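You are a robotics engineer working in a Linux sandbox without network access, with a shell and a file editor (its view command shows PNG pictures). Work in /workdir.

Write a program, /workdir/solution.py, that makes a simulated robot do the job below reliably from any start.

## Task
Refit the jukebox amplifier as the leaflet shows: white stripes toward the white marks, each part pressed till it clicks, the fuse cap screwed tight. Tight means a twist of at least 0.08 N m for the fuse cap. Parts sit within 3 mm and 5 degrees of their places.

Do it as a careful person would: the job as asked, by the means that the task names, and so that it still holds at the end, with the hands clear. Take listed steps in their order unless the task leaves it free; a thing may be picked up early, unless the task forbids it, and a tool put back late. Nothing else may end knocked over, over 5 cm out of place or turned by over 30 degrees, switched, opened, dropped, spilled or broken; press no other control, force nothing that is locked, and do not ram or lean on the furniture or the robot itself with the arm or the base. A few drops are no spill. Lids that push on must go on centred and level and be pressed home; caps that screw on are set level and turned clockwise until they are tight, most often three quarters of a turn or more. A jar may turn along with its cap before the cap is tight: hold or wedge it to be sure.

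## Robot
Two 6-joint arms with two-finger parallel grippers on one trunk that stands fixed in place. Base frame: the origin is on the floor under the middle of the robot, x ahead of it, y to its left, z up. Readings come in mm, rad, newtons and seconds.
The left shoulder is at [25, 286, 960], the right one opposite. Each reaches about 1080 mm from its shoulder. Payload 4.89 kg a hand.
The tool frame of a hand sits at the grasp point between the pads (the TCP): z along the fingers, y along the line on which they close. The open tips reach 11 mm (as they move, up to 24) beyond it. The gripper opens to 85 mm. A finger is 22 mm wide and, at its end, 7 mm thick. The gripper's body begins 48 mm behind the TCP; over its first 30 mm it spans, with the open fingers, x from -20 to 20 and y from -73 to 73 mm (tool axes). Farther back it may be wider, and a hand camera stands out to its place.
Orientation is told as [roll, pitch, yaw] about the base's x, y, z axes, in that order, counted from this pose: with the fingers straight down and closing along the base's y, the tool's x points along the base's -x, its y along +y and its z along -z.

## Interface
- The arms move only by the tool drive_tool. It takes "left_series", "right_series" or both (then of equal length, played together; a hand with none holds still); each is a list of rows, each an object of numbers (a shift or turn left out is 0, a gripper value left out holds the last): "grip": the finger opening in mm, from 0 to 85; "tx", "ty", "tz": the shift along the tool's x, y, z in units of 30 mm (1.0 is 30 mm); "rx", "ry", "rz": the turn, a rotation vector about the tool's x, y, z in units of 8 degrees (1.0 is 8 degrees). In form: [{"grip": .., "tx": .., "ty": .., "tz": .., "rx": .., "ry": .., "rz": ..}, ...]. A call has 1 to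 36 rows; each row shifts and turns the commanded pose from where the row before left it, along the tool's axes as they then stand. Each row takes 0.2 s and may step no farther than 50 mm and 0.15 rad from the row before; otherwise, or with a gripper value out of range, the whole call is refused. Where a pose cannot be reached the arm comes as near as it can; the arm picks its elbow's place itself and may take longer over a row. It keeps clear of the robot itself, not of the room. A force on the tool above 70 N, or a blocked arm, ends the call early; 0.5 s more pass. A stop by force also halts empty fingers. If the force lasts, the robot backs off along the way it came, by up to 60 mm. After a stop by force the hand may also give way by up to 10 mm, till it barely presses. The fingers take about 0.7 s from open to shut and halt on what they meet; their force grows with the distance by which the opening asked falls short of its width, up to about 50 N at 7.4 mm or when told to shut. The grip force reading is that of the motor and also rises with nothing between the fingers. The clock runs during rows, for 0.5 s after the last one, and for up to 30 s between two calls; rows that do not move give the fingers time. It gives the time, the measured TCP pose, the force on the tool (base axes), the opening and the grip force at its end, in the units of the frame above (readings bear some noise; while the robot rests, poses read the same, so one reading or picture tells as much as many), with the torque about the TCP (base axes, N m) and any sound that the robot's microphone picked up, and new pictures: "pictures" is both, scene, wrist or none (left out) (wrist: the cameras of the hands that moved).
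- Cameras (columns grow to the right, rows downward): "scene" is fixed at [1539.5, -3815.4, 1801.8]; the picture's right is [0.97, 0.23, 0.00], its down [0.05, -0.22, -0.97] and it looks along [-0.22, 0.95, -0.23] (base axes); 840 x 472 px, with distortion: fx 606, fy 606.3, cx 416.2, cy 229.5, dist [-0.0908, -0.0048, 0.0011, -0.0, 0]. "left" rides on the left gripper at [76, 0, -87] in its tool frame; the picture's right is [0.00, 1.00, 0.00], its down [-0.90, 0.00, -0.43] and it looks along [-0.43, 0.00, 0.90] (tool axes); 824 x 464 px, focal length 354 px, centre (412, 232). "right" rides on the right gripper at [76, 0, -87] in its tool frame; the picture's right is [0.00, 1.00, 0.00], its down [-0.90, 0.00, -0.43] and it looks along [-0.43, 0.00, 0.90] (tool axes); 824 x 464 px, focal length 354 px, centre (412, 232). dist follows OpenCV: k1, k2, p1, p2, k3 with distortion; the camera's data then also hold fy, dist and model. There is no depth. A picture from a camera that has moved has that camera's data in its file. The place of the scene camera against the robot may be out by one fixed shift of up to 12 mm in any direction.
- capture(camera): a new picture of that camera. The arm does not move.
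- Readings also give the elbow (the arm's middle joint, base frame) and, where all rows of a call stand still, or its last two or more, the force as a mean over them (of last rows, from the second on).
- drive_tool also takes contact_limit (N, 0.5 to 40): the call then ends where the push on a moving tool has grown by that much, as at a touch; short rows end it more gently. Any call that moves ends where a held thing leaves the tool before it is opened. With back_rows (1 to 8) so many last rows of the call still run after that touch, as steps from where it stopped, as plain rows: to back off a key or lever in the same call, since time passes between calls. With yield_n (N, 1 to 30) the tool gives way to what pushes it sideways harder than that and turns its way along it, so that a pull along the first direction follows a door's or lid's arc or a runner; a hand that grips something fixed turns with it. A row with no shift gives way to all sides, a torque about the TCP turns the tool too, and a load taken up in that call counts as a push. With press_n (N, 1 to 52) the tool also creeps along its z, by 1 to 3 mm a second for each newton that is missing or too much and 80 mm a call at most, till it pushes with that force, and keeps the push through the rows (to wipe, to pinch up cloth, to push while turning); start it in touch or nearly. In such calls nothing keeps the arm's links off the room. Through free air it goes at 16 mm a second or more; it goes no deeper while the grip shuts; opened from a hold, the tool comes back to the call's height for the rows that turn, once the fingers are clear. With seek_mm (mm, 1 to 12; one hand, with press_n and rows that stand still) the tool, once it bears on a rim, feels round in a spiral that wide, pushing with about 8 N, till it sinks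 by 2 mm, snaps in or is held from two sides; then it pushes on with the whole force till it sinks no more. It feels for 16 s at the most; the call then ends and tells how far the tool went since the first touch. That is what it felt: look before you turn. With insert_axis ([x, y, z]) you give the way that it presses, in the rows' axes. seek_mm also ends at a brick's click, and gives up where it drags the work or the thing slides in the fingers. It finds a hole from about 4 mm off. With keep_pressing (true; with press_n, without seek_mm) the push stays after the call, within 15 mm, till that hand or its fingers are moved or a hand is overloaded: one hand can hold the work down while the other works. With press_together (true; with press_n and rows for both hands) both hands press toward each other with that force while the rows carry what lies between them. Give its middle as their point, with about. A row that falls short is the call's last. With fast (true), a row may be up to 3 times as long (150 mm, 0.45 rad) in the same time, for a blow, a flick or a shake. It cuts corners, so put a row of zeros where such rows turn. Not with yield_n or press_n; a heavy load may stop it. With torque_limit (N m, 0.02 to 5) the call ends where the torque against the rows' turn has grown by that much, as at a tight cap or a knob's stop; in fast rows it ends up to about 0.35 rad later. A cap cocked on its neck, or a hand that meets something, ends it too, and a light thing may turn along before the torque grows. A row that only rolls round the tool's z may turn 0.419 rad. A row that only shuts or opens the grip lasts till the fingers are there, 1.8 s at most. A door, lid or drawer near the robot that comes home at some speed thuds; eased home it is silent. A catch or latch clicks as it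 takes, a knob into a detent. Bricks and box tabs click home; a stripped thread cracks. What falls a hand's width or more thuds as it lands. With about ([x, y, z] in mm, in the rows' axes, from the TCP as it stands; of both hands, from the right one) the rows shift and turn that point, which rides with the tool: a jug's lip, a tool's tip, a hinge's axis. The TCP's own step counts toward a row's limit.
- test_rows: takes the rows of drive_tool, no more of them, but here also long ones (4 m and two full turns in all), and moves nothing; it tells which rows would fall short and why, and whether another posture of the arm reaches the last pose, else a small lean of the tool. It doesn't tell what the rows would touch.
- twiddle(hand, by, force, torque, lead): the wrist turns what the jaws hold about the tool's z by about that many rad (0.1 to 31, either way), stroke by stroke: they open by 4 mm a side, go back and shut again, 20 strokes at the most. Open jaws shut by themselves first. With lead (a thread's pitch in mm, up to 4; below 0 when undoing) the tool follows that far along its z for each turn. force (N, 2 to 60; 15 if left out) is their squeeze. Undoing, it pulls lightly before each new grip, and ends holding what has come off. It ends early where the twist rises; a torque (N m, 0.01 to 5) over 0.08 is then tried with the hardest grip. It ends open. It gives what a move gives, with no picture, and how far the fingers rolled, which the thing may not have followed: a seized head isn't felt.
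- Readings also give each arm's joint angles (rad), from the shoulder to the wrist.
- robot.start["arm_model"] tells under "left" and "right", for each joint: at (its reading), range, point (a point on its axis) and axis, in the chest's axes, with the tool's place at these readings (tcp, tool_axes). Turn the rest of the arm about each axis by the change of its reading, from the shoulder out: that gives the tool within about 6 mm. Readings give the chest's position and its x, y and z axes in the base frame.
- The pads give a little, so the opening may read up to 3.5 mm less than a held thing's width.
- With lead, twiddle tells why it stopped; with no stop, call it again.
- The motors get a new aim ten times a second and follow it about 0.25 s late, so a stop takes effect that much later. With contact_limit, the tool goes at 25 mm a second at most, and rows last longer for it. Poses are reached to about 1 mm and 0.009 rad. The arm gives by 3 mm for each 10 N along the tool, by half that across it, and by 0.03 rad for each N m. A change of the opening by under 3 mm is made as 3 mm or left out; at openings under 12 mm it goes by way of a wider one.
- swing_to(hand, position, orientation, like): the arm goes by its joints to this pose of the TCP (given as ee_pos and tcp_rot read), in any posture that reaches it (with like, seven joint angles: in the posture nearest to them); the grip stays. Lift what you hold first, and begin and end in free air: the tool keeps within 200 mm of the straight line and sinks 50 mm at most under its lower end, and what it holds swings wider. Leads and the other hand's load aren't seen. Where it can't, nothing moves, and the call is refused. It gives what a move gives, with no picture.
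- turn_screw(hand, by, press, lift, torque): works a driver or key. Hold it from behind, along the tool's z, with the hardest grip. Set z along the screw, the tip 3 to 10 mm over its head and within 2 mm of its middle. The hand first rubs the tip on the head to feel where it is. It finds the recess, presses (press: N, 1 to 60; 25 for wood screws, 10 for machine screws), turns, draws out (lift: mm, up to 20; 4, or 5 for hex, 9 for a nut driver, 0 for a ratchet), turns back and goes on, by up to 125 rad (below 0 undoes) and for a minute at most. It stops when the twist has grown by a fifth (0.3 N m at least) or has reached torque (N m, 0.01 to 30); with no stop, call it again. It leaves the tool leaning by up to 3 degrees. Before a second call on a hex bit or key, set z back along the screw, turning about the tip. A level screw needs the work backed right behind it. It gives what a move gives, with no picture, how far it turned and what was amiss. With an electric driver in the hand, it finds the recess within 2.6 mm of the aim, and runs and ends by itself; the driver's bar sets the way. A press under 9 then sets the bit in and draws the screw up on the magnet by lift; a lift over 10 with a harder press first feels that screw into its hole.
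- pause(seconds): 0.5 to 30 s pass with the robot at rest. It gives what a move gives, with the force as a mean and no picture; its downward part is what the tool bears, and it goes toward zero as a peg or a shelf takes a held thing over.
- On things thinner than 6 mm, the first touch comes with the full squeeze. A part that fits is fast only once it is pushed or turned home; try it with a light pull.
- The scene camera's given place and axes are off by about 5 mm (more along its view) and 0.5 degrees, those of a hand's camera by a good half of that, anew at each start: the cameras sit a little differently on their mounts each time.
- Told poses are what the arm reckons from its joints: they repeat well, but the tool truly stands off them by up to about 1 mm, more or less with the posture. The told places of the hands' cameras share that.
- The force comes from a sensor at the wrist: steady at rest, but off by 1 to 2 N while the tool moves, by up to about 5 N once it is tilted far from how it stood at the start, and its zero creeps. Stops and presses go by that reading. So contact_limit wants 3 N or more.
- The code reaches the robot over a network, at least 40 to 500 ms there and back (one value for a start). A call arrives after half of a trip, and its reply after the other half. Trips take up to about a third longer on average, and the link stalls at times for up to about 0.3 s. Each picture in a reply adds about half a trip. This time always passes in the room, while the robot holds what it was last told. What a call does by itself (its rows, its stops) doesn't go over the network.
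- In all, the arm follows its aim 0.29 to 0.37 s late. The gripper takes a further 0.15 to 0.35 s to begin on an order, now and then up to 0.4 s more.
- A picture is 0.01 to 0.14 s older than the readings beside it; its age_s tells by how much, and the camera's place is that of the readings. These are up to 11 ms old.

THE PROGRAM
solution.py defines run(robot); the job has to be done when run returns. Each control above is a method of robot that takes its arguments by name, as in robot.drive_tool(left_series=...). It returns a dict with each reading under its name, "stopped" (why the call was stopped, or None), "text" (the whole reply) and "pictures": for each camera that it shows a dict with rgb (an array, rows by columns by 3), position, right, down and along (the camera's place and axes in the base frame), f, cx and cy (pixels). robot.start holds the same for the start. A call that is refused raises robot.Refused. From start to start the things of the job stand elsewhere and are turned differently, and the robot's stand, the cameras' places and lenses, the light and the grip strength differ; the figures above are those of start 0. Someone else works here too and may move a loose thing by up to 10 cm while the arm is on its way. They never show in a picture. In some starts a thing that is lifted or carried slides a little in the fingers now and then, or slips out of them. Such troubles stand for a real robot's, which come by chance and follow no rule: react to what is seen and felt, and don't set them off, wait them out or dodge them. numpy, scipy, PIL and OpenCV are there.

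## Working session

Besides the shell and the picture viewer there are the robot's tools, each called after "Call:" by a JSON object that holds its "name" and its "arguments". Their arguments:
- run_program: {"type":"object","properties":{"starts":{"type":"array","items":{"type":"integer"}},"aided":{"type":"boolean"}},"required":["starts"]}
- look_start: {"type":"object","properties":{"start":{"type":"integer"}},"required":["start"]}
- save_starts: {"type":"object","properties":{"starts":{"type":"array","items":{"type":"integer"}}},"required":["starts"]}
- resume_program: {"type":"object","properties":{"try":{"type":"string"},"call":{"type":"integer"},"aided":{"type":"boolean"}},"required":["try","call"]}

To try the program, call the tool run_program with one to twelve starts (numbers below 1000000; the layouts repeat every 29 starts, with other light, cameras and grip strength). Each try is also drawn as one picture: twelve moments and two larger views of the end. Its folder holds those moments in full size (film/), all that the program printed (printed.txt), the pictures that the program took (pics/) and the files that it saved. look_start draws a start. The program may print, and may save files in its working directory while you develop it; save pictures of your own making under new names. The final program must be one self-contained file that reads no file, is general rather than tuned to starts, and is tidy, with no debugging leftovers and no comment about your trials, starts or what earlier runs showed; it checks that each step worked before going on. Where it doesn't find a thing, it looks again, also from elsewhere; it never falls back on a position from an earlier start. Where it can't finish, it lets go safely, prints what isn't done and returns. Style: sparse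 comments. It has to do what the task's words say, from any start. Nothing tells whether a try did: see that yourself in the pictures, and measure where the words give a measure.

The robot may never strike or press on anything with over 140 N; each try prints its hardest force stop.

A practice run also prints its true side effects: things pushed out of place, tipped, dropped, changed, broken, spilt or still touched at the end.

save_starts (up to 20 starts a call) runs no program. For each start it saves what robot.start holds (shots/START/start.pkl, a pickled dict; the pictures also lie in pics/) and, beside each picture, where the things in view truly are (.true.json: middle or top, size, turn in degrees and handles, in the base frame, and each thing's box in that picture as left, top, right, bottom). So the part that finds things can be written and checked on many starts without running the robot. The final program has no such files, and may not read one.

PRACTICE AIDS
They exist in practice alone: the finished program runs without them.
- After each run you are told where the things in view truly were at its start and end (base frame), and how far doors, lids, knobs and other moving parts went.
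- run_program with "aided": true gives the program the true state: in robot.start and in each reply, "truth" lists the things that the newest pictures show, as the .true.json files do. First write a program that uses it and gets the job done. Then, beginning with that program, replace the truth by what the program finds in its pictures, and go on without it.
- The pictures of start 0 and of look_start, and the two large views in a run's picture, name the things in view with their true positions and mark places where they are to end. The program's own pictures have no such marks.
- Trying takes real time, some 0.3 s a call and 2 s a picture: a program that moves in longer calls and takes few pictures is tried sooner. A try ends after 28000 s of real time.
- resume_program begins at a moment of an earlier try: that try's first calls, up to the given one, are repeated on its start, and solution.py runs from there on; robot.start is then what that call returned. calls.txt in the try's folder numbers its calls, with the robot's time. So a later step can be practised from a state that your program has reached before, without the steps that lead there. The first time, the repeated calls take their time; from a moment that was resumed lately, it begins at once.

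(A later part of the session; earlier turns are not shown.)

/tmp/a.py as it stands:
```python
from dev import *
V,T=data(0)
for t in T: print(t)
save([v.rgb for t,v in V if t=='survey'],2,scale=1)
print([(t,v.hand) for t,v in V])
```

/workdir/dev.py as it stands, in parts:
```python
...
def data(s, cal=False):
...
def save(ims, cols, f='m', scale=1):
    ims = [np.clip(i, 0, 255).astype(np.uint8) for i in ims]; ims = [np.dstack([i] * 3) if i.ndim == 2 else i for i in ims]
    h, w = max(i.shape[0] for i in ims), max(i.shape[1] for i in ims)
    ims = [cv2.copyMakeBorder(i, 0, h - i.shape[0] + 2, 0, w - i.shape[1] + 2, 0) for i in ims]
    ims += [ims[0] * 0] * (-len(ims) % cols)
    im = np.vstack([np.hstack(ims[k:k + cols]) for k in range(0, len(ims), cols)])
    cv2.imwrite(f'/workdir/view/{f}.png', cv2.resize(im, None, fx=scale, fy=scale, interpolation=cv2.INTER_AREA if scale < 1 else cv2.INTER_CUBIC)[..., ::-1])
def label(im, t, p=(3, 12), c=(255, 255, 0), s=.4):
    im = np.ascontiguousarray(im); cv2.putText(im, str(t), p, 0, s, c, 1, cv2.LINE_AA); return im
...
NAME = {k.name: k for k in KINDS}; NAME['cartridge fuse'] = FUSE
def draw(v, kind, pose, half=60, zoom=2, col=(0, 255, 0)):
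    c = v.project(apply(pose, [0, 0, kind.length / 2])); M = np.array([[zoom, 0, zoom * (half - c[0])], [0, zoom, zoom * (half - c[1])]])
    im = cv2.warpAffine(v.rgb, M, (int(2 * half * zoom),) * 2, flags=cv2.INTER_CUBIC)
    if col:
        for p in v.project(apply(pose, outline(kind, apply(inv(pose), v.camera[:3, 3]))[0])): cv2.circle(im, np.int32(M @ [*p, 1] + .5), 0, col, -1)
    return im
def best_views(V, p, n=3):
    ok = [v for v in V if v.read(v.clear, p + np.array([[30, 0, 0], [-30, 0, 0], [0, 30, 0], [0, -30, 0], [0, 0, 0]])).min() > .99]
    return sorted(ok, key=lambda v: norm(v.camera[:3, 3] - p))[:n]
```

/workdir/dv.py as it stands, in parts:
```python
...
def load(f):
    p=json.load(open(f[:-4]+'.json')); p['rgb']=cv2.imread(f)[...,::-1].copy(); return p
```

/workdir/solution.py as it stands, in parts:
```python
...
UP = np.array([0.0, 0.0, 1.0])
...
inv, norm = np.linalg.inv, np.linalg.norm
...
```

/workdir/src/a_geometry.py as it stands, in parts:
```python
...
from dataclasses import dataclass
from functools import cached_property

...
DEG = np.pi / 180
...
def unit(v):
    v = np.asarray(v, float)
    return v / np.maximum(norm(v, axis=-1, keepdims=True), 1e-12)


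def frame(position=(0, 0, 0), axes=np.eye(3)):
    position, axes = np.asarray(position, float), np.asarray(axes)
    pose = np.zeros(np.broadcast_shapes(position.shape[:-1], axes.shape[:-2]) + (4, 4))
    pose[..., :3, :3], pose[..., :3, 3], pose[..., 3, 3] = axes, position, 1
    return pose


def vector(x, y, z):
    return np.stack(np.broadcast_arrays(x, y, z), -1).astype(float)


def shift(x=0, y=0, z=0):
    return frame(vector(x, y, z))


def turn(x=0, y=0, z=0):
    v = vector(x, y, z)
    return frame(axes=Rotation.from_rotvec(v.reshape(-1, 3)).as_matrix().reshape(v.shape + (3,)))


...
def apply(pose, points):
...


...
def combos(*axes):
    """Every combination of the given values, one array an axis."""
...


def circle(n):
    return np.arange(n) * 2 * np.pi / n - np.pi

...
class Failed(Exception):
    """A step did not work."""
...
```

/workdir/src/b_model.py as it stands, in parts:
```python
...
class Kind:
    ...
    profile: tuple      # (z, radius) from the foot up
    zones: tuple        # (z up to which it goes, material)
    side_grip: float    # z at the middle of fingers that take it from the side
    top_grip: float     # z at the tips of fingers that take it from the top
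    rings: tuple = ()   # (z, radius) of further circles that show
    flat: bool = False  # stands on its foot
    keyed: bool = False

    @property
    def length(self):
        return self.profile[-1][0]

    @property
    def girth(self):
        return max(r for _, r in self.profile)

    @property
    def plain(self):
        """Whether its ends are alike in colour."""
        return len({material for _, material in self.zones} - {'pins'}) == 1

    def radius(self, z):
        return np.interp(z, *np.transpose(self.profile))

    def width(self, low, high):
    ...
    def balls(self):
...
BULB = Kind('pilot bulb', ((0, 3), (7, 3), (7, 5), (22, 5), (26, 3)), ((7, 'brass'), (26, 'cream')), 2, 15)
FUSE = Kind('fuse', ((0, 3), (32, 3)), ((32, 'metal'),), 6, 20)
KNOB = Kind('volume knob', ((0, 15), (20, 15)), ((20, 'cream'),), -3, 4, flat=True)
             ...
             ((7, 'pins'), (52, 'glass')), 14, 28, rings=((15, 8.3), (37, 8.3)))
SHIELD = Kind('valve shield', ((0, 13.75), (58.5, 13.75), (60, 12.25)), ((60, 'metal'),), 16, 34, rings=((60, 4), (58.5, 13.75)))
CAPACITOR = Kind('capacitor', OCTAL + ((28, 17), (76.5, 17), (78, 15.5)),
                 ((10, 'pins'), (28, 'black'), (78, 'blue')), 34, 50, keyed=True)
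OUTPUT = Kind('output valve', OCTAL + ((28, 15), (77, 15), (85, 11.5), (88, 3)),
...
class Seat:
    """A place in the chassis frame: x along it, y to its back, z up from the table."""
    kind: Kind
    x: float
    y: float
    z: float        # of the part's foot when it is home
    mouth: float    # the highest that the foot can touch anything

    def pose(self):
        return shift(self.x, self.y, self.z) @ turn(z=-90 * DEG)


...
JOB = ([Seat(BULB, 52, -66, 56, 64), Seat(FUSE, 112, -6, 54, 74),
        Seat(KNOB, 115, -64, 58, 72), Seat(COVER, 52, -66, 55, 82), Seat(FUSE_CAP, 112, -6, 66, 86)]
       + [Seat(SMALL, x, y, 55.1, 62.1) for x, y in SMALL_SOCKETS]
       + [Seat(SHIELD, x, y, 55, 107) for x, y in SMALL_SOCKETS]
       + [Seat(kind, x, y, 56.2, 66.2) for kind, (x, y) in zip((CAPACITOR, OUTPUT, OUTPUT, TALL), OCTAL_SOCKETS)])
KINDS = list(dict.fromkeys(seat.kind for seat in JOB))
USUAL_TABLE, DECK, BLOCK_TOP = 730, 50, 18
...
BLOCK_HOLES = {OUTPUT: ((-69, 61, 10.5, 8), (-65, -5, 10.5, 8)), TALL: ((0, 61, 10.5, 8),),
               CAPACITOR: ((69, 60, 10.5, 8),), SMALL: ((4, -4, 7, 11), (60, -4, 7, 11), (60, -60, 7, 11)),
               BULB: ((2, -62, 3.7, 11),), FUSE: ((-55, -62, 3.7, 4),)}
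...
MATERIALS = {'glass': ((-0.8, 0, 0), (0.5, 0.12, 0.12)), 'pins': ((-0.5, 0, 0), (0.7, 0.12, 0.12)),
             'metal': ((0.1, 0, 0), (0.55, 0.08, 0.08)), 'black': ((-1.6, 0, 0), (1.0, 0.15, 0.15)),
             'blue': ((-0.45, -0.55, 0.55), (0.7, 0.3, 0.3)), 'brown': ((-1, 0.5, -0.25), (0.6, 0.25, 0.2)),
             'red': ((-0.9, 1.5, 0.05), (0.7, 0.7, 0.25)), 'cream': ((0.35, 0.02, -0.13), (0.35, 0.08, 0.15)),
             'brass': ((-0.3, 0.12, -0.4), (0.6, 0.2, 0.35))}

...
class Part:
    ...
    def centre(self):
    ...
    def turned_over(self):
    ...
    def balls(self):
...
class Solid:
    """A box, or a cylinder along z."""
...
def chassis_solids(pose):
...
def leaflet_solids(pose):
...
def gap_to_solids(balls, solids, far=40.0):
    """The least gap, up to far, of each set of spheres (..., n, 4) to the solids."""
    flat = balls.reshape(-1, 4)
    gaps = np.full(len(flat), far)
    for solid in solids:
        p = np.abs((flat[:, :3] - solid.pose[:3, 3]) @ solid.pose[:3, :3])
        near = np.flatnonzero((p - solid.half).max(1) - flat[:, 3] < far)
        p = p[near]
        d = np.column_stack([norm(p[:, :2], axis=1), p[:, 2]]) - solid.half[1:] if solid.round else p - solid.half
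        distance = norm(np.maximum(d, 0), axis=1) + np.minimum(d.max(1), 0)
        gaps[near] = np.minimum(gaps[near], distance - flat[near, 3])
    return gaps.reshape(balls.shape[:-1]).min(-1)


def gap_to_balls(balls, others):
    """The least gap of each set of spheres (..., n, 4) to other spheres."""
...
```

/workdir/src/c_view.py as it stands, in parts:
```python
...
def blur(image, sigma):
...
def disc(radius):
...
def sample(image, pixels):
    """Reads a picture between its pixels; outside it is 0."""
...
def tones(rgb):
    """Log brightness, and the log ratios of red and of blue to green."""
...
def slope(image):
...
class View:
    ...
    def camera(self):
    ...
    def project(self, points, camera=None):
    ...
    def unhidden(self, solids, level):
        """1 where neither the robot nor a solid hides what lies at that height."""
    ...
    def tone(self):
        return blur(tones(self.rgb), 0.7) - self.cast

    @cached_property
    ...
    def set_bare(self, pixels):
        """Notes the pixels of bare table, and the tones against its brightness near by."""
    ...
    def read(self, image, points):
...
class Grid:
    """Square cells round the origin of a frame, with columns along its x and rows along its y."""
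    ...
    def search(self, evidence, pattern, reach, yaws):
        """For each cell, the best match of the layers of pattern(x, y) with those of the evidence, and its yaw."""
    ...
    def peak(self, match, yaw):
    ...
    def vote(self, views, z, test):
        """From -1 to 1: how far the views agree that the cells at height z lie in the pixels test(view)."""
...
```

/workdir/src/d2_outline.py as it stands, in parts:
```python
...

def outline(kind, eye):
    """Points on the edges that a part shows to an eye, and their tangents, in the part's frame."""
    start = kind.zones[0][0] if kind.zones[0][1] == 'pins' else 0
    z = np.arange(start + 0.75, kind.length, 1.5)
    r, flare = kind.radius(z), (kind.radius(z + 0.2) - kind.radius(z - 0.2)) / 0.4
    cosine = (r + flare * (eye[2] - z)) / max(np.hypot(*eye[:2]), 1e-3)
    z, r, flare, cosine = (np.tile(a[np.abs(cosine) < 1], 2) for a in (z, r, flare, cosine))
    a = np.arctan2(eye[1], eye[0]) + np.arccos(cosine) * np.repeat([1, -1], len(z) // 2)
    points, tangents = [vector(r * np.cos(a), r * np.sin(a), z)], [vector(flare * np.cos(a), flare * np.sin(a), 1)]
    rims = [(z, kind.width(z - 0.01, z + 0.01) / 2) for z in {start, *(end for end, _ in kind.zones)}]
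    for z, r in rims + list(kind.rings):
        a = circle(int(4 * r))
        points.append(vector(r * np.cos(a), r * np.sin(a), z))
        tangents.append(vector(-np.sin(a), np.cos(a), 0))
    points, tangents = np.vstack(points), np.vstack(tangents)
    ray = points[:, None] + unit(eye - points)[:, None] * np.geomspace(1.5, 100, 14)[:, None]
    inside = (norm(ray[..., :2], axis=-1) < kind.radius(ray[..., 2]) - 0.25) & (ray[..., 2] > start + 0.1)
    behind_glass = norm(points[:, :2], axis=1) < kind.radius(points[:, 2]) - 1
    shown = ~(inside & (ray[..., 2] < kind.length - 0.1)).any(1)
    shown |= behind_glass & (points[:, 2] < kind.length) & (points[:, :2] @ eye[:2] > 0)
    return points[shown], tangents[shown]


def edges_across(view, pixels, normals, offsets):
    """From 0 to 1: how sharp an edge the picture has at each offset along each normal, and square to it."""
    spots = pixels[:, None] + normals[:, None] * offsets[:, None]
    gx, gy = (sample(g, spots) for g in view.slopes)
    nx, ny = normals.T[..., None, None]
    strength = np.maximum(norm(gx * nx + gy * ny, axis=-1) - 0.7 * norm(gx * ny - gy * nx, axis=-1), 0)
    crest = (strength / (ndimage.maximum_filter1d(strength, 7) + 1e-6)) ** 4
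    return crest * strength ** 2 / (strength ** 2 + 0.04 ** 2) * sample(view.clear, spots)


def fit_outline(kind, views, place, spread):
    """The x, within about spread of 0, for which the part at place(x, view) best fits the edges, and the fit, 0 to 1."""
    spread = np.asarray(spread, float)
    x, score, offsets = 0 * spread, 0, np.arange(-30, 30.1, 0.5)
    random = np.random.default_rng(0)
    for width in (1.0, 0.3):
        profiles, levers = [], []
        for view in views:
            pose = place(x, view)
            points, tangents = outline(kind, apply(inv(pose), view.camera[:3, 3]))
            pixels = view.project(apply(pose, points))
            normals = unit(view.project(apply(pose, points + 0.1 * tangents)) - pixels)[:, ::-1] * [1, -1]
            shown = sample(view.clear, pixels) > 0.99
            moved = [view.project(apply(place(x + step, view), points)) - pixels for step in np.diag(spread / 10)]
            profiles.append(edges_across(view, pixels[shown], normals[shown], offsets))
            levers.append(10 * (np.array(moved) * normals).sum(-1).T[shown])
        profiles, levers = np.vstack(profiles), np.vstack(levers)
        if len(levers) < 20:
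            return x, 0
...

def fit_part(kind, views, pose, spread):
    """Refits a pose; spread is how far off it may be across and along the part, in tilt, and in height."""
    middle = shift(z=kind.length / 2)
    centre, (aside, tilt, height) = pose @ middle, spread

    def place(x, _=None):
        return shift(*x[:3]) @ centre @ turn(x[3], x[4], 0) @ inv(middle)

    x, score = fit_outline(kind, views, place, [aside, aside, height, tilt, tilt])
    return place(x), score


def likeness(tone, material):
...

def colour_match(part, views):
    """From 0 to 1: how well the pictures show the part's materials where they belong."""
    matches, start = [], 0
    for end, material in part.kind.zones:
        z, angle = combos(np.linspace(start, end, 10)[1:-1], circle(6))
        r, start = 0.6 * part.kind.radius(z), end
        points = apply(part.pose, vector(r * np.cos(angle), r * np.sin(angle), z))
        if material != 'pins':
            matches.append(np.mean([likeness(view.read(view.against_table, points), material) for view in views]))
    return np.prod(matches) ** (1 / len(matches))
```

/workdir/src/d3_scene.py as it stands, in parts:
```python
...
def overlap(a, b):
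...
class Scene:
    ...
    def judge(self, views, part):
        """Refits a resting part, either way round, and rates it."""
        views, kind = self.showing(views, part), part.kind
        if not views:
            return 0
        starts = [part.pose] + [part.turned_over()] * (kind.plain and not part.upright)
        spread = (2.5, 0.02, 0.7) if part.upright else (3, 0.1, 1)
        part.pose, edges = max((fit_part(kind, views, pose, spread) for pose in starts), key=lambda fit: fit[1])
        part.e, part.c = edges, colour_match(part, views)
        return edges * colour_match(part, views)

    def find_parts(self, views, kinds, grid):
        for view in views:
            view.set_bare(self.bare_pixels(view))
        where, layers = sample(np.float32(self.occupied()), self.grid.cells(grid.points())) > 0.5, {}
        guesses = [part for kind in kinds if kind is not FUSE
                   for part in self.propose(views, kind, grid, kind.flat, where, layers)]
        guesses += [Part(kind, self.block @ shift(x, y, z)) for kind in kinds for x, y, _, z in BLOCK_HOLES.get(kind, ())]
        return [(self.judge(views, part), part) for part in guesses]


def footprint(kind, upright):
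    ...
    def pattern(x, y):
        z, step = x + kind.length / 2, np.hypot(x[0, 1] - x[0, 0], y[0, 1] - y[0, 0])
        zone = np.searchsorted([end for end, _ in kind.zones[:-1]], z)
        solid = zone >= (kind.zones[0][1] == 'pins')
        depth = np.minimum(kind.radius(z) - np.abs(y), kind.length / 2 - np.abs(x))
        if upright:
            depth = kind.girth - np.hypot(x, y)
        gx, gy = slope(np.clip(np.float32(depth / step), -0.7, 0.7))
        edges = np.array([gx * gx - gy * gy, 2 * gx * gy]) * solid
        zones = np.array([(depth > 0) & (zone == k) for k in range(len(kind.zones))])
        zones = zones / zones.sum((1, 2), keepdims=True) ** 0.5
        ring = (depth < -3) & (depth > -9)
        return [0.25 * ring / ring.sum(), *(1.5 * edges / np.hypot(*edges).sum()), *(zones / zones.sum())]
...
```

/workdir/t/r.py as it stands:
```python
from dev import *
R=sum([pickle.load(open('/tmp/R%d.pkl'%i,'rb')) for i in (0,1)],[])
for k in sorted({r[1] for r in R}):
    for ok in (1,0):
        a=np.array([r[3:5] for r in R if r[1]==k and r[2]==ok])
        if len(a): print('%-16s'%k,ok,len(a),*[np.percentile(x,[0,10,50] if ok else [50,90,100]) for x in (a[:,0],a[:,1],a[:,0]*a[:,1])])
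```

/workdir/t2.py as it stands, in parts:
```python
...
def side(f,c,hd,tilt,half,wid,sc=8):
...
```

```bash
cd /workdir && python - <<'E'
s=open('/workdir/src/d2_outline.py').read()
a=s.index("def outline("); b=s.index("def edges_across(")
s=s[:a]+'''def shows(kind, points, eye):
    """Which points of a part the part itself does not hide from the eye."""
    ray = points[:, None] + unit(eye - points)[:, None] * np.geomspace(1.5, 100, 14)[:, None]
    within = (ray[..., 2] > kind.pins + 0.1) & (ray[..., 2] < kind.length - 0.1)
    return ~(within & (norm(ray[..., :2], axis=-1) < kind.radius(ray[..., 2]) - 0.25)).any(1)


def outline(kind, eye, sunk=0):
    """Points on the edges that a part shows to an eye, and their tangents, in the part's frame."""
    z = np.arange(kind.pins + 0.75, kind.length, 1.5)
    r, flare = kind.radius(z), (kind.radius(z + 0.2) - kind.radius(z - 0.2)) / 0.4
    cosine = (r + flare * (eye[2] - z)) / max(np.hypot(*eye[:2]), 1e-3)
    z, r, flare, cosine = (np.tile(a[np.abs(cosine) < 1], 2) for a in (z, r, flare, cosine))
    a = np.arctan2(eye[1], eye[0]) + np.arccos(cosine) * np.repeat([1, -1], len(z) // 2)
    points, tangents = [vector(r * np.cos(a), r * np.sin(a), z)], [vector(flare * np.cos(a), flare * np.sin(a), 1)]
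    rims = [(z, kind.width(z - 0.01, z + 0.01) / 2) for z in {kind.pins, *(end for end, _ in kind.zones)}]
    for z, r in rims + list(kind.rings):
        a = circle(int(4 * r))
        points.append(vector(r * np.cos(a), r * np.sin(a), z))
        tangents.append(vector(-np.sin(a), np.cos(a), 0))
    points, tangents = np.vstack(points), np.vstack(tangents)
    inner = (norm(points[:, :2], axis=1) < kind.radius(points[:, 2]) - 1) & (points[:, 2] % kind.length > 0)
    shown = (shows(kind, points, eye) | inner & (points[:, :2] @ eye[:2] > 0)) & (points[:, 2] >= sunk)
    return points[shown], tangents[shown]


'''+s[b:]
s=s.replace("def fit_outline(kind, views, place, spread):","def fit_outline(kind, views, place, spread, sunk=0):").replace("view.camera[:3, 3]))\n            pixels","view.camera[:3, 3]), sunk)\n            pixels")
s=s.replace("def fit_part(kind, views, pose, spread):","def fit_part(kind, views, pose, spread, sunk=0):").replace("tilt, tilt])","tilt, tilt], sunk)")
a=s.index("def colour_match(")
s=s[:a]+'''def colour_match(part, views, sunk=0):
    """From 0 to 1: how well the pictures show the part's materials where they belong."""
    kind = part.kind
    z, angle = combos(np.arange(max(kind.pins, sunk) + 1, kind.length, 2), circle(16))
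    points = vector(kind.radius(z) * np.cos(angle), kind.radius(z) * np.sin(angle), z)
    zone = np.searchsorted([end for end, _ in kind.zones], z)
    sums, weights = 0, 0
    for view in views:
        eye, pixels = apply(inv(part.pose), view.camera[:3, 3]), view.project(apply(part.pose, points))
        facing = (unit(points * [1, 1, 0]) * unit(eye - points)).sum(1)
        weight = np.maximum(facing, 0) ** 2 * shows(kind, points, eye) * sample(view.clear, pixels)
        tone = sample(view.against_table, pixels)
        like = np.choose(zone, [likeness(tone, material) for _, material in kind.zones])
        sums, weights = sums + np.bincount(zone, weight * like), weights + np.bincount(zone, weight)
    seen = weights > 0.1 * weights.max()
    return np.exp(np.mean(np.log((sums[seen] + 0.5) / (weights[seen] + 1)))) if seen.any() else 0.5


'''
open('/workdir/src/d2_outline.py','w').write(s)
s=open('/workdir/src/b_model.py').read()
s=s.replace('''    @property
    def plain(self):''','''    @property
    def pins(self):
        end, material = self.zones[0]
        return end if material == 'pins' else 0

    @property
    def plain(self):''')
s=s.replace("((32, 'metal'),), 6, 20)","((32, 'steel'),), 6, 20, rings=((6, 3), (26, 3)))").replace("'brass': ((-0.3, 0.12, -0.4), (0.6, 0.2, 0.35))}","'brass': ((-0.3, 0.12, -0.4), (0.6, 0.2, 0.35)), 'steel': ((-0.3, 0.05, -0.1), (0.9, 0.2, 0.3))}")
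s=s.replace("'cream': ((0.35, 0.02, -0.13), (0.35, 0.08, 0.15))","'cream': ((0.3, 0.02, -0.15), (0.5, 0.1, 0.18))")
s=s.replace('''    kind: Kind
    pose: np.ndarray

''','''    kind: Kind
    pose: np.ndarray
    sunk: float = 0     # how deep it stands in a hole

''')
open('/workdir/src/b_model.py','w').write(s)
s=open('/workdir/src/d3_scene.py').read()
s=s.replace("max((fit_part(kind, views, pose, spread) for pose in starts), key=lambda fit: fit[1])","max((fit_part(kind, views, pose, spread, part.sunk) for pose in starts), key=lambda f: f[1])")
s=s.replace('''        part.e, part.c = edges, colour_match(part, views)
        return edges * colour_match(part, views)''','''        part.e, part.c = edges, colour_match(part, views, part.sunk)
        return edges * part.c''')
s=s.replace("Part(kind, self.block @ shift(x, y, z)) for","Part(kind, self.block @ shift(x, y, z), BLOCK_TOP - z) for").replace("solid = zone >= (kind.zones[0][1] == 'pins')\n        ","").replace("2 * gx * gy]) * solid","2 * gx * gy]) * (z > kind.pins - 2)")
open('/workdir/src/d3_scene.py','w').write(s)
E
cat >> t/r.py <<'E'
import collections
def kind(n): return NAME[n.replace(' up','')]
for ex,cp in ((0,1),(.25,1),(.4,1),(.25,.5),(.4,.5)):
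    bad=[];low=[]
    for s in range(29):
        A=[]
        for r in sorted([r for r in R if r[0]==s],key=lambda r:-r[3]*r[4]**cp*(kind(r[1]).length*kind(r[1]).girth)**ex):
            p=Part(kind(r[1]),r[5])
            if sum(q.kind is p.kind for q in A)<sum(j.kind is p.kind for j in JOB) and not any(overlap(p,q) for q in A):
                A.append(p); low.append(r[3]*r[4]**cp)
                if not r[2]: bad.append((s,r[1],round(float(r[3]*r[4]**cp),2)))
    print(ex,cp,bad,np.sort(low)[:8])
E
rm /tmp/R?.pkl; ./py t/a.py $(seq 0 2 28) > /tmp/o1 & ./py t/a.py $(seq 1 2 27) >/tmp/o2; wait; cat /tmp/o1 /tmp/o2 | grep -v 'missed \[\]'; ./py t/r.py
```

```text
25 2.1 20.0 missed [('small valve', 90)]
capacitor        1 28 [0.66 0.67 0.74] [0.68 0.74 0.78] [0.49 0.49 0.59]
capacitor        0 58 [0.44 0.52 0.55] [0.04 0.04 0.06] [0.02 0.02 0.03]
capacitor up     1 1 [0.75 0.75 0.75] [0.22 0.22 0.22] [0.16 0.16 0.16]
capacitor up     0 28 [0.17 0.25 0.27] [0.03 0.03 0.04] [0.   0.01 0.01]
fuse cap         1 29 [0.67 0.71 0.82] [0.91 0.91 0.95] [0.62 0.67 0.77]
fuse cap         0 58 [0.45 0.5  0.52] [0.86 0.92 0.94] [0.39 0.45 0.46]
fuse up          1 29 [0.48 0.5  0.57] [0.54 0.61 0.76] [0.26 0.33 0.45]
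lamp cover       1 29 [0.68 0.75 0.83] [0.63 0.78 0.87] [0.51 0.59 0.72]
lamp cover       0 39 [0.46 0.55 0.6 ] [0.55 0.7  0.81] [0.22 0.34 0.38]
output valve     1 57 [0.51 0.54 0.62] [0.67 0.78 0.83] [0.35 0.44 0.51]
output valve     0 59 [0.4  0.62 0.71] [0.62 0.75 0.82] [0.23 0.29 0.32]
output valve up  1 1 [0.7 0.7 0.7] [0.19 0.19 0.19] [0.13 0.13 0.13]
output valve up  0 57 [0.17 0.35 0.37] [0.04 0.07 0.13] [0.01 0.02 0.04]
pilot bulb       1 29 [0.61 0.63 0.7 ] [0.84 0.86 0.93] [0.55 0.57 0.63]
pilot bulb       0 58 [0.35 0.47 0.49] [0.51 0.62 0.66] [0.17 0.21 0.25]
pilot bulb up    0 29 [0.3  0.35 0.38] [0.08 0.18 0.46] [0.02 0.05 0.13]
small valve      1 86 [0.45 0.51 0.57] [0.61 0.74 0.84] [0.27 0.41 0.48]
small valve      0 59 [0.44 0.5  0.54] [0.84 0.89 0.92] [0.36 0.42 0.45]
small valve up   0 87 [0.22 0.27 0.34] [0.02 0.03 0.04] [0.   0.01 0.01]
tall valve       1 28 [0.44 0.57 0.63] [0.62 0.67 0.75] [0.27 0.41 0.47]
tall valve       0 57 [0.37 0.44 0.51] [0.07 0.11 0.19] [0.03 0.04 0.07]
tall valve up    1 1 [0.65 0.65 0.65] [0.27 0.27 0.27] [0.18 0.18 0.18]
tall valve up    0 28 [0.15 0.17 0.22] [0.06 0.08 0.12] [0.01 0.01 0.02]
valve shield     1 87 [0.37 0.41 0.54] [0.69 0.8  0.9 ] [0.28 0.36 0.48]
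valve shield     0 45 [0.31 0.55 0.6 ] [0.64 0.91 0.94] [0.16 0.28 0.45]
volume knob      1 29 [0.6  0.69 0.76] [0.21 0.28 0.5 ] [0.16 0.21 0.38]
volume knob      0 58 [0.35 0.47 0.59] [0.19 0.51 0.77] [0.06 0.17 0.34]
0 1 [(5, 'valve shield', 0.38), (25, 'small valve', 0.43)] [0.13 0.16 0.16 0.17 0.18 0.18 0.21 0.26]
0.25 1 [(5, 'valve shield', 0.38), (25, 'small valve', 0.43)] [0.13 0.16 0.16 0.17 0.18 0.18 0.21 0.26]
0.4 1 [(5, 'valve shield', 0.38), (25, 'small valve', 0.43)] [0.13 0.16 0.16 0.17 0.18 0.18 0.21 0.26]
0.25 0.5 [(25, 'small valve', 0.47)] [0.3  0.32 0.33 0.34 0.34 0.35 0.35 0.35]
0.4 0.5 [(25, 'small valve', 0.47)] [0.3  0.32 0.33 0.34 0.34 0.35 0.35 0.35]
```

```bash
cd /workdir && python - <<'E'
s=open('/workdir/src/d2_outline.py').read()
a=s.index("    z, angle = combos(np.arange(max(kind.pins"); b=s.index("    zone = np.searchsorted")
s=s[:a]+'''    side = np.arange(max(kind.pins, sunk) + 1, kind.length, 2)
    lid = np.arange(0.3, 0.9, 2 / kind.girth) * kind.radius(kind.length)
    z, r, up = np.r_[side, 0 * lid + kind.length], np.r_[kind.radius(side), lid], np.r_[0 * side, 0 * lid + 1]
    k, angle = combos(np.arange(len(z)), circle(16))
    z, out, up = z[k], vector(np.cos(angle), np.sin(angle), 0), up[k, None]
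    points, normals = r[k, None] * out + z[:, None] * UP, (1 - up) * out + up * UP
'''+s[b:]
s=s.replace("facing = (unit(points * [1, 1, 0]) * unit(eye - points)).sum(1)","facing = (normals * unit(eye - points)).sum(1)").replace("seen = weights > 0.1 * weights.max()","seen = weights > 0.15 * weights.max()")
open('/workdir/src/d2_outline.py','w').write(s)
E
cat > t/b.py <<'E'
from dev import *
GT=pickle.load(open('data/gt.pkl','rb')); ims=[]
for s,n in ((25,'small valve'),(6,'capacitor'),(5,'volume knob')):
  V,T,C=data(s,True); V=[v for t,v in V if t!='calib']
  for g in GT[s]:
    if g[0]==n:
        for v in best_views(V,np.array(g[4]['centre']),2): ims.append(draw(v,NAME[n],g[2],60,2.5))
save(ims,5)
E
./py t/b.py
```

```text
(no output)
```

View /workdir/view/m.png

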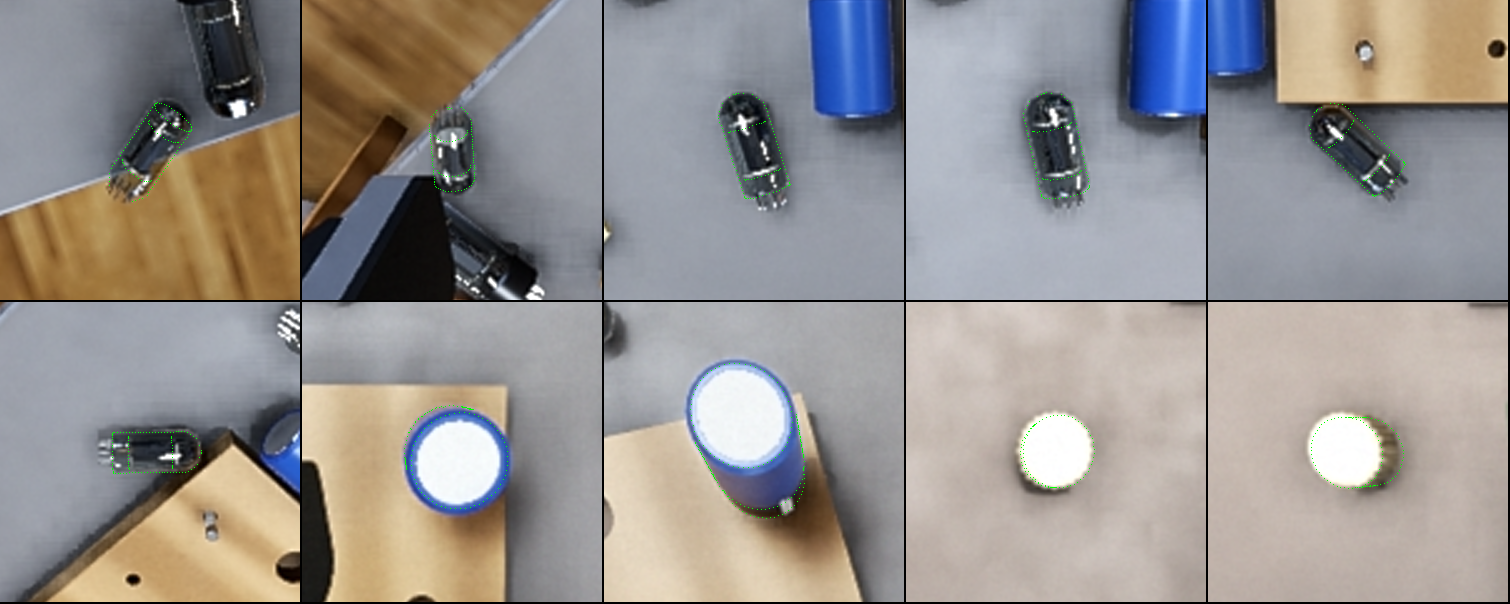

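```bash
cd /workdir && cat > src/d3_scene.py <<'E'
# ---------------------------------------------------------------- the scene

CLUTTER_TOP = 26
LIKELY = 0.3    # the rating from which a part counts as seen


def rectangle(x, y, half_x, half_y):
    outside = np.maximum(np.abs(x) - half_x, np.abs(y) - half_y)
    return (outside < 0) * (outside > -40) - 1.0 * ((outside > 0) & (outside < 25))


def footprint(kind, upright):
    """The pattern, in the layers of Scene.layers, of a part that rests at the origin with its top toward x."""
    def pattern(x, y):
        z, step = x + kind.length / 2, np.hypot(x[0, 1] - x[0, 0], y[0, 1] - y[0, 0])
        depth = np.minimum(kind.radius(z) - np.abs(y), kind.length / 2 - np.abs(x))
        if upright:
            depth = kind.girth - np.hypot(x, y)
        gx, gy = slope(np.clip(np.float32(depth / step), -0.7, 0.7))
        edges = np.array([gx * gx - gy * gy, 2 * gx * gy]) * (z > kind.pins - 8 * upright - 2)
        zones = np.array([(depth > 0) & (kind.zone(z) == k) for k in range(len(kind.zones))])
        zones = zones / zones.sum((1, 2), keepdims=True) ** 0.5
        ring = (depth < -3) & (depth > -9)
        return [0.25 * ring / ring.sum(), *(1.5 * edges / np.hypot(*edges).sum()), *(zones / zones.sum())]
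    return pattern


def lying(kind, place):
    """The pose of a part that lies with its middle over place, its top toward that frame's x."""
    return place @ shift(z=kind.girth) @ turn(y=np.pi / 2) @ shift(z=-kind.length / 2)


def overlap(a, b):
    return gap_to_balls(a.balls(), b.balls()) < -0.6 * min(a.kind.girth, b.kind.girth)


class Scene:
    """What is known of the table and the things on it."""

    def __init__(self):
        self.table, self.chassis, self.block = USUAL_TABLE, None, None
        self.grid = self.bare = self.top = self.clutter = None
        self.leaflets, self.parts, self.fitted, self.mistaken = [], [], [], []

    def bench(self):
        """The chassis frame, turned so that its y points away from the robot."""
        return self.chassis @ turn(z=np.pi * (self.chassis[:2, 1] @ self.chassis[:2, 3] < 0))

    def wanted(self, kind):
        return sum(seat.kind is kind for seat in JOB if seat not in self.fitted)

    # What stands in the way

    def furniture(self):
        if self.grid is None:
            return [Solid(shift(900, 0, self.table), (650, 1500, 268))]
        solids = chassis_solids(self.chassis) + [s for pose in self.leaflets for s in leaflet_solids(pose)]
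        solids += [Part(seat.kind, self.chassis @ seat.pose()).solid() for seat in self.fitted]
        if self.block is not None:
            solids.append(Solid(self.block @ shift(z=BLOCK_TOP / 2), (93, 85.5, BLOCK_TOP / 2)))
        return solids

    def fixed_gaps(self, balls):
        return np.minimum(gap_to_solids(balls, self.furniture()), (balls[..., 2] - balls[..., 3]).min(-1) - self.table)

    def loose_gaps(self, balls, ignore=()):
        gaps = gap_to_solids(balls, [part.solid() for part in self.parts if part not in ignore])
        if self.clutter is None:
            return gaps
        aside = sample(self.clutter, self.grid.cells(balls[..., :3]))
        above = balls[..., 2] - self.table - CLUTTER_TOP
        away = np.where((aside > 0) & (above > 0), np.hypot(aside, above), np.maximum(aside, above))
        return np.minimum(gaps, (away - balls[..., 3]).min(-1))

    def in_sight(self, eyes, point):
        """Whether no furniture stands between each eye and the point."""
        steps = np.arange(18, 300, 8)
        ray = point + unit(eyes - point)[..., None, :] * steps[:, None]
        beyond = steps > norm(eyes - point, axis=-1)[..., None]
        return gap_to_solids(np.concatenate([ray, -1000.0 * beyond[..., None]], -1), self.furniture(), 3) > 2

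    # The map

    def covered(self, solids, margin):
        mask = np.zeros(self.grid.x.shape, np.uint8)
        for solid in solids:
            cv2.fillConvexPoly(mask, cv2.convexHull(np.int32(self.grid.cells(solid.points()) + 0.5)), 1)
        return cv2.dilate(mask, disc(margin / self.grid.step)) > 0

    def distance_from(self, mask):
        return np.float32(ndimage.distance_transform_edt(~mask) * self.grid.step)

    def map_clutter(self):
        """Notes how far each cell lies from things on the table that are neither parts nor furniture."""
        known = self.covered(self.furniture(), 10) | self.covered([part.solid() for part in self.parts], 4)
        things = cv2.morphologyEx(np.uint8(self.top & ~self.bare & ~known), cv2.MORPH_OPEN, disc(3)) > 0
        self.clutter = self.distance_from(things) - self.distance_from(~things) + 1

    def bare_pixels(self, view):
        """The plain patches of a picture that lie on what is known to be bare table."""
        cells = np.float32(view.project(self.grid.points()[::2, ::2]))
        patch = cv2.remap(np.float32(view.plain), cells, None, cv2.INTER_NEAREST).astype(int).ravel()
        count = view.plain.max() + 1
        good = np.bincount(patch, self.bare[::2, ::2].ravel(), count) > 0.3 * np.bincount(patch, None, count) + 20
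        return good[view.plain] & (view.plain > 0)

    def lay_out(self, views):
        """Maps the bare table, the leaflets and the block."""
        grid = self.grid = Grid(self.bench() @ shift(100, -20), 640, 400, 2)
        agreed = np.uint8(grid.vote(views, 0, lambda view: view.plain > 0) > 0.9)
        _, patches, sizes, _ = cv2.connectedComponentsWithStats(cv2.morphologyEx(agreed, cv2.MORPH_OPEN, disc(3)))
        self.bare = (patches > 0) & (sizes[patches, 4] * grid.step ** 2 > 20000)
        if not self.bare.any():
            raise Failed('the table does not show')
        top = cv2.fillConvexPoly(0 * agreed, cv2.convexHull(cv2.findNonZero(np.uint8(self.bare))), 1)
        shown = grid.vote(views, 0, lambda view: 1) > 0.5
        self.top, self.bare = top > 0, shown & (grid.vote(views, 0, self.bare_pixels) > -0.9)

        behind = apply(inv(self.bench()), grid.points())[..., 1] > 170
        yaws = np.arange(-12, 13, 1.5) * DEG
        match, yaw = grid.search(shown - 2.0 * self.bare, lambda x, y: rectangle(x, y, 212, 98), 260, yaws)
        self.leaflets = []
        for _ in range(2):
            self.leaflets.append(grid.peak(np.where(behind, match, -np.inf), yaw)[0])
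            behind &= norm(grid.points() - self.leaflets[-1][:3, 3], axis=-1) > 420
        self.find_block(views)
        self.map_clutter()

    def find_block(self, views):
        def wooden(view):
            light, red, blue = cv2.split(view.tone)
            return (red - blue > 0.15) & (red > 0) & (red < 0.5) & (light > 4.2)

        def top(x, y):
            pattern = rectangle(x, y, 92.5, 85)
            for hole_x, hole_y, radius, _ in itertools.chain(*BLOCK_HOLES.values()):
                pattern[np.hypot(x - hole_x, y - hole_y) < radius] = -3
            return pattern / np.abs(pattern).sum()

        pose, _ = self.grid.peak(*self.grid.search(self.grid.vote(views, BLOCK_TOP, wooden), top, 160, circle(60)))
        close, yaws = Grid(pose, 180, 180, 1), np.arange(-5, 5.1, 0.5) * DEG
        pose, match = close.peak(*close.search(close.vote(views, BLOCK_TOP, wooden), top, 130, yaws))
        self.block = pose if match > 0.45 else None

    def refresh(self, views, point):
        """Brings the map round a point up to date."""
        points = self.grid.points()
        near, shown, bare = norm(points - point, axis=-1) < 130, True, False
        for view in views:
            view.set_bare(self.bare_pixels(view))
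            shown &= view.read(view.unhidden(self.furniture(), self.table), points) > 0.99
            bare |= view.read(view.bare, points) > 0.5
        self.bare = np.where(near, bare | self.bare & ~shown, self.bare)

    def remove(self, part):
        self.parts.remove(part)
        self.bare |= self.covered([part.solid()], 4)

    # The parts

    def layers(self, views, height):
        """Maps at a height over the table: of bare table and of edges by their direction, and of each material."""
        grid, points = self.grid, self.grid.points(height)
        fine = Grid(grid.pose, grid.x.max(), grid.y.max(), grid.step / 2).points(height)
        bare, sums, total = 0, 0, 1e-3
        for view in views:
            pixels, ray = view.project(points), view.camera[:3, 3] - points
            weight = np.float32(ray[..., 2] ** 2 * 300 / (ray * ray).sum(-1) ** 1.5) ** 4
            weight *= sample(view.unhidden(self.furniture(), self.table + height), pixels)
            gx, gy = slope(view.read(view.tone[..., 0], fine))
            edges = [cv2.pyrDown(e / (gx * gx + gy * gy + 0.04 ** 2)) for e in (gx * gx - gy * gy, 2 * gx * gy)]
            tone = sample(view.against_table, pixels)
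            sums = sums + weight * np.array(edges + [likeness(tone, name) for name in MATERIALS])
            bare, total = np.maximum(bare, sample(view.bare, pixels) * (weight > 1e-3)), total + weight
        return [bare, *(sums[:2] / total)], dict(zip(MATERIALS, sums[2:] / total * (1 - bare)))

    def propose(self, layers, kind, upright, level, where):
        """Yields the parts that the pictures suggest, resting at a level on the cells that where marks."""
        shapes, colours = layers(level + 6 * round((kind.length if upright else kind.girth) / 6))
        match, yaw = self.grid.search(shapes + [colours[name] for _, name in kind.zones], footprint(kind, upright),
                                      max(kind.length / 2, kind.girth) + 14, [0] if upright else circle(36))
        match[~where] = 0
        for _ in range(self.wanted(kind) + 2):
            place, best = self.grid.peak(match, yaw)
            if best < 1:
                break
            match[norm(self.grid.points() - place[:3, 3], axis=-1) < 0.2 * kind.length + kind.girth] = 0
            place = shift(z=level) @ place
            yield Part(kind, place if upright else lying(kind, place))

    def rate(self, views, part):
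        """Refits a resting part, either way round, in the nearest views that show it, and rates it from 0 to 1."""
        kind, points = part.kind, part.balls()[:, :3]
        views = [view for view in views
                 if view.read(view.clear, points).mean() > 0.8 and self.in_sight(view.camera[:3, 3], part.centre)]
        views = sorted(views, key=lambda view: norm(view.camera[:3, 3] - part.centre))[:3]
        if not views:
            return 0
        starts = [part.pose] + [part.turned_over()] * (kind.plain and not part.upright)
        spread = (2.5, 0.02, 0.7) if part.upright else (3, 0.1, 1.5)
        part.pose, edges = max((fit_part(kind, views, pose, spread, part.sunk) for pose in starts), key=lambda f: f[1])
        return edges * (0.7 if part.sunk else colour_match(part, views) ** 0.5)

    def find_parts(self, views):
        """Takes stock of the parts that are not fitted yet."""
        for view in views:
            view.set_bare(self.bare_pixels(view))
        layers = cache(lambda height: self.layers(views, height))
        table = (self.distance_from(self.top) < 20) & ~self.bare & ~self.covered(self.furniture(), 4)
        self.parts = []

        def accept(guesses):
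            rated = [(self.rate(views, part), part) for part in guesses]
            for rating, part in sorted(rated, key=lambda r: -r[0] * (r[1].kind.length * r[1].kind.girth) ** 0.25):
                if (rating > LIKELY and part.kind in missing()
                        and not any(overlap(part, other) for other in self.parts + self.mistaken)):
                    part.rating = rating
                    self.parts.append(part)

        def missing():
            return [kind for kind in KINDS if sum(part.kind is kind for part in self.parts) < self.wanted(kind)]

        holes = [Part(kind, self.block @ shift(x, y, z), BLOCK_TOP - z) for kind in missing()
                 for x, y, _, z in BLOCK_HOLES.get(kind, ()) if self.block is not None]
        accept(holes + [part for kind in missing() if kind is not FUSE
                        for part in self.propose(layers, kind, kind.flat, 0, table)])
        self.map_clutter()


E
python - <<'E'
s=open('/workdir/src/a_geometry.py').read()
s=s.replace("import cached_property","import cache, cached_property")
open('/workdir/src/a_geometry.py','w').write(s)
s=open('/workdir/src/b_model.py').read()
s=s.replace('''    def radius(self, z):''','''    def zone(self, z):
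        return np.searchsorted([end for end, _ in self.zones[:-1]], z)

    def radius(self, z):''')
s=s.replace('''    gaps = np.full(len(flat), far)
    for solid in solids:
''','''    gaps = np.full(len(flat), float(far))
    low, high = (flat[:, :3] - flat[:, 3:]).min(0), (flat[:, :3] + flat[:, 3:]).max(0)
    for solid in solids:
        middle, extent = solid.pose[:3, 3], np.abs(solid.pose[:3, :3]) @ solid.half + far
        if (middle - extent > high).any() or (middle + extent < low).any():
            continue
''').replace("p = np.abs((flat[:, :3] - solid.pose[:3, 3]) @","p = np.abs((flat[:, :3] - middle) @")
s=s.replace("16, 34, rings","16, 34, rings").replace("(78, 'blue')), 34, 50, keyed","(78, 'blue')), 34, 50, rings=((78, 14),), keyed")
open('/workdir/src/b_model.py','w').write(s)
s=open('/workdir/src/d2_outline.py').read()
s=s.replace("def colour_match(part, views, sunk=0):","def colour_match(part, views):").replace("np.arange(max(kind.pins, sunk) + 1, kind.length, 2)\n    lid = np.arange(0.3, 0.9, 2 / kind.girth) * kind.radius(kind.length)","np.arange(kind.pins + 1, kind.length, 2)\n    lid = np.arange(4, kind.girth - 2, 1.5) if kind.flat else side[:0]").replace("zone = np.searchsorted([end for end, _ in kind.zones], z)","zone = kind.zone(z)")
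open('/workdir/src/d2_outline.py','w').write(s)
s=open('/workdir/src/c_view.py').read()
s=s.replace("        return blur(tones(self.rgb), 0.7) - self.cast\n","        return blur(tones(self.rgb) - self.cast * (self.rgb.min(2, keepdims=True) < 250), 0.7)\n")
open('/workdir/src/c_view.py','w').write(s)
E
cat > t/a.py <<'E'
from dev import *
GT=pickle.load(open('data/gt.pkl','rb')); os.makedirs('data/sc',exist_ok=True)
for s in map(int,sys.argv[1:]):
    V,T,C=data(s,True); V=[v for t,v in V if t!='calib']; t0=time.time()
    S=Scene(); S.chassis=C; S.table=C[2,3]; S.lay_out(V); t1=time.time(); found=set(); S.find_parts(V); bad=[]; e=0
    for p in S.parts:
        g=[i for i,g in enumerate(GT[s]) if NAME[g[0]] is p.kind and norm(np.array(g[4]['centre'])-p.centre)<8]; found|=set(g)
        if not g: bad.append((p.kind.name,p.centre.round(),p.rating))
        else: e=max(e,norm(np.array(GT[s][g[0]][4]['centre'])-p.centre))
    w=min(S.parts,key=lambda p:p.rating)
    print(s,'%.0f s, err %.1f, lowest %s %.2f'%(time.time()-t0,e,w.kind.name,w.rating),[(g[0],g[4]['tilt']) for i,g in enumerate(GT[s]) if i not in found],bad)
    pickle.dump(S,open(f'data/sc/{s}.pkl','wb'))
E
./py t/a.py $(seq 0 2 28) > /tmp/o1 & ./py t/a.py $(seq 1 2 27) >/tmp/o2; wait; cat /tmp/o1 /tmp/o2
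```

```text
0 24 s, err 4.8, lowest valve shield 0.37 [] []
2 24 s, err 4.6, lowest fuse 0.38 [] []
4 24 s, err 5.2, lowest fuse 0.35 [] []
6 23 s, err 2.7, lowest fuse 0.39 [] []
8 24 s, err 4.3, lowest fuse 0.42 [('small valve', 90)] []
10 24 s, err 7.4, lowest valve shield 0.32 [] []
12 24 s, err 7.0, lowest valve shield 0.39 [] []
14 24 s, err 6.2, lowest small valve 0.45 [] []
16 23 s, err 2.5, lowest fuse 0.41 [] []
18 24 s, err 5.8, lowest valve shield 0.34 [] []
20 24 s, err 5.9, lowest valve shield 0.35 [] []
22 24 s, err 2.7, lowest fuse 0.39 [] []
24 23 s, err 4.5, lowest fuse 0.36 [] []
26 24 s, err 7.8, lowest valve shield 0.39 [] []
28 23 s, err 5.0, lowest small valve 0.44 [] []
1 23 s, err 4.0, lowest valve shield 0.43 [] []
3 24 s, err 6.6, lowest valve shield 0.37 [] []
5 24 s, err 5.4, lowest valve shield 0.44 [] []
7 23 s, err 5.3, lowest fuse 0.33 [] []
9 24 s, err 6.2, lowest fuse 0.38 [] []
11 24 s, err 7.1, lowest fuse 0.37 [] []
13 24 s, err 3.9, lowest fuse 0.34 [] []
15 23 s, err 7.2, lowest valve shield 0.39 [('output valve', 91)] []
17 23 s, err 7.0, lowest fuse 0.41 [] []
19 24 s, err 6.5, lowest fuse 0.45 [] []
21 24 s, err 6.5, lowest valve shield 0.41 [] []
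23 24 s, err 7.1, lowest valve shield 0.45 [] []
25 23 s, err 5.5, lowest fuse 0.43 [('small valve', 90)] [('small valve', array([ 737., -460.,  741.]), np.float64(0.4714217837725873))]
27 24 s, err 7.1, lowest valve shield 0.34 [] []
```

```bash
cd /workdir && cat > t/b.py <<'E'
from dev import *
GT=pickle.load(open('data/gt.pkl','rb')); ims=[]
for s in (10,12,26,8,15,25,11):
  V,T,C=data(s,True); V=[v for t,v in V if t!='calib']; S=pickle.load(open(f'data/sc/{s}.pkl','rb'))
  for g in GT[s]:
    k=NAME[g[0]]; c=np.array(g[4]['centre']); p=min([p for p in S.parts if p.kind is k],key=lambda p:norm(p.centre-c))
    e=norm(p.centre-c)
    if e>4:
        print(s,k.name,(p.centre-c),p.pose[2,2])
        for v in best_views(V,c,2): ims.append(label(draw(v,k,p.pose if e<9 else g[2],55,2.2),'%d %.0f'%(s,e)))
  if s==25:
    p=min(S.parts,key=lambda p:norm(p.centre-[737,-460,741]))
    for v in best_views(V,p.centre,2): ims.append(label(draw(v,p.kind,p.pose,55,2.2),'false'))
save(ims,8)
E
./py t/b.py
```

```text
Traceback (most recent call last):
  File "/workdir/t/b.py", line 6, in <module>
    k=NAME[g[0]]; c=np.array(g[4]['centre']); p=min([p for p in S.parts if p.kind is k],key=lambda p:norm(p.centre-c))
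                                                ~~~^^^^^^^^^^^^^^^^^^^^^^^^^^^^^^^^^^^^^^^^^^^^^^^^^^^^^^^^^^^^^^^^^^^
ValueError: min() iterable argument is empty
```

View /workdir/view/m.png

```text
The path /workdir/view/m.png does not exist. Please provide a valid path.
```

```bash
cd /workdir && cat >> dev.py <<'E'
def scene(s):
    S = pickle.load(open(f'/workdir/data/sc/{s}.pkl', 'rb'))
    for p in S.parts: p.kind = NAME[p.kind.name]
    return S
E
sed -i "s#S=pickle.load(open(f'data/sc/{s}.pkl','rb'))#S=scene(s)#" t/b.py; ./py t/b.py
```

```text
10 valve shield [-6.91 -2.46  0.76] -0.0280534601089493
12 valve shield [-0.84 -6.92 -0.38] 0.005592813232176694
26 valve shield [-5.85 -5.16  0.64] -0.017559649613573033
26 valve shield [-2.86 -5.62  0.68] 0.0188445715894927
8 small valve [-114.39  126.53    1.17] -0.021879162627310773
8 valve shield [-4.15 -0.18  1.07] 0.029210555157958618
15 valve shield [-3.05  3.01  1.18] -0.023945065034688982
15 valve shield [-2.09 -6.91 -0.45] 0.01009783956223655
15 output valve [-65.9  267.82  -0.28] 0.01862628978320504
25 small valve [11.67 -1.85  0.73] 0.021035361244447267
25 valve shield [-0.37 -5.45 -0.42] -0.01786841147810567
11 valve shield [-6.17 -2.84 -2.04] -0.0011606860487393966
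11 capacitor [-2.19 -1.52 -3.62] -0.060417055411939896
```

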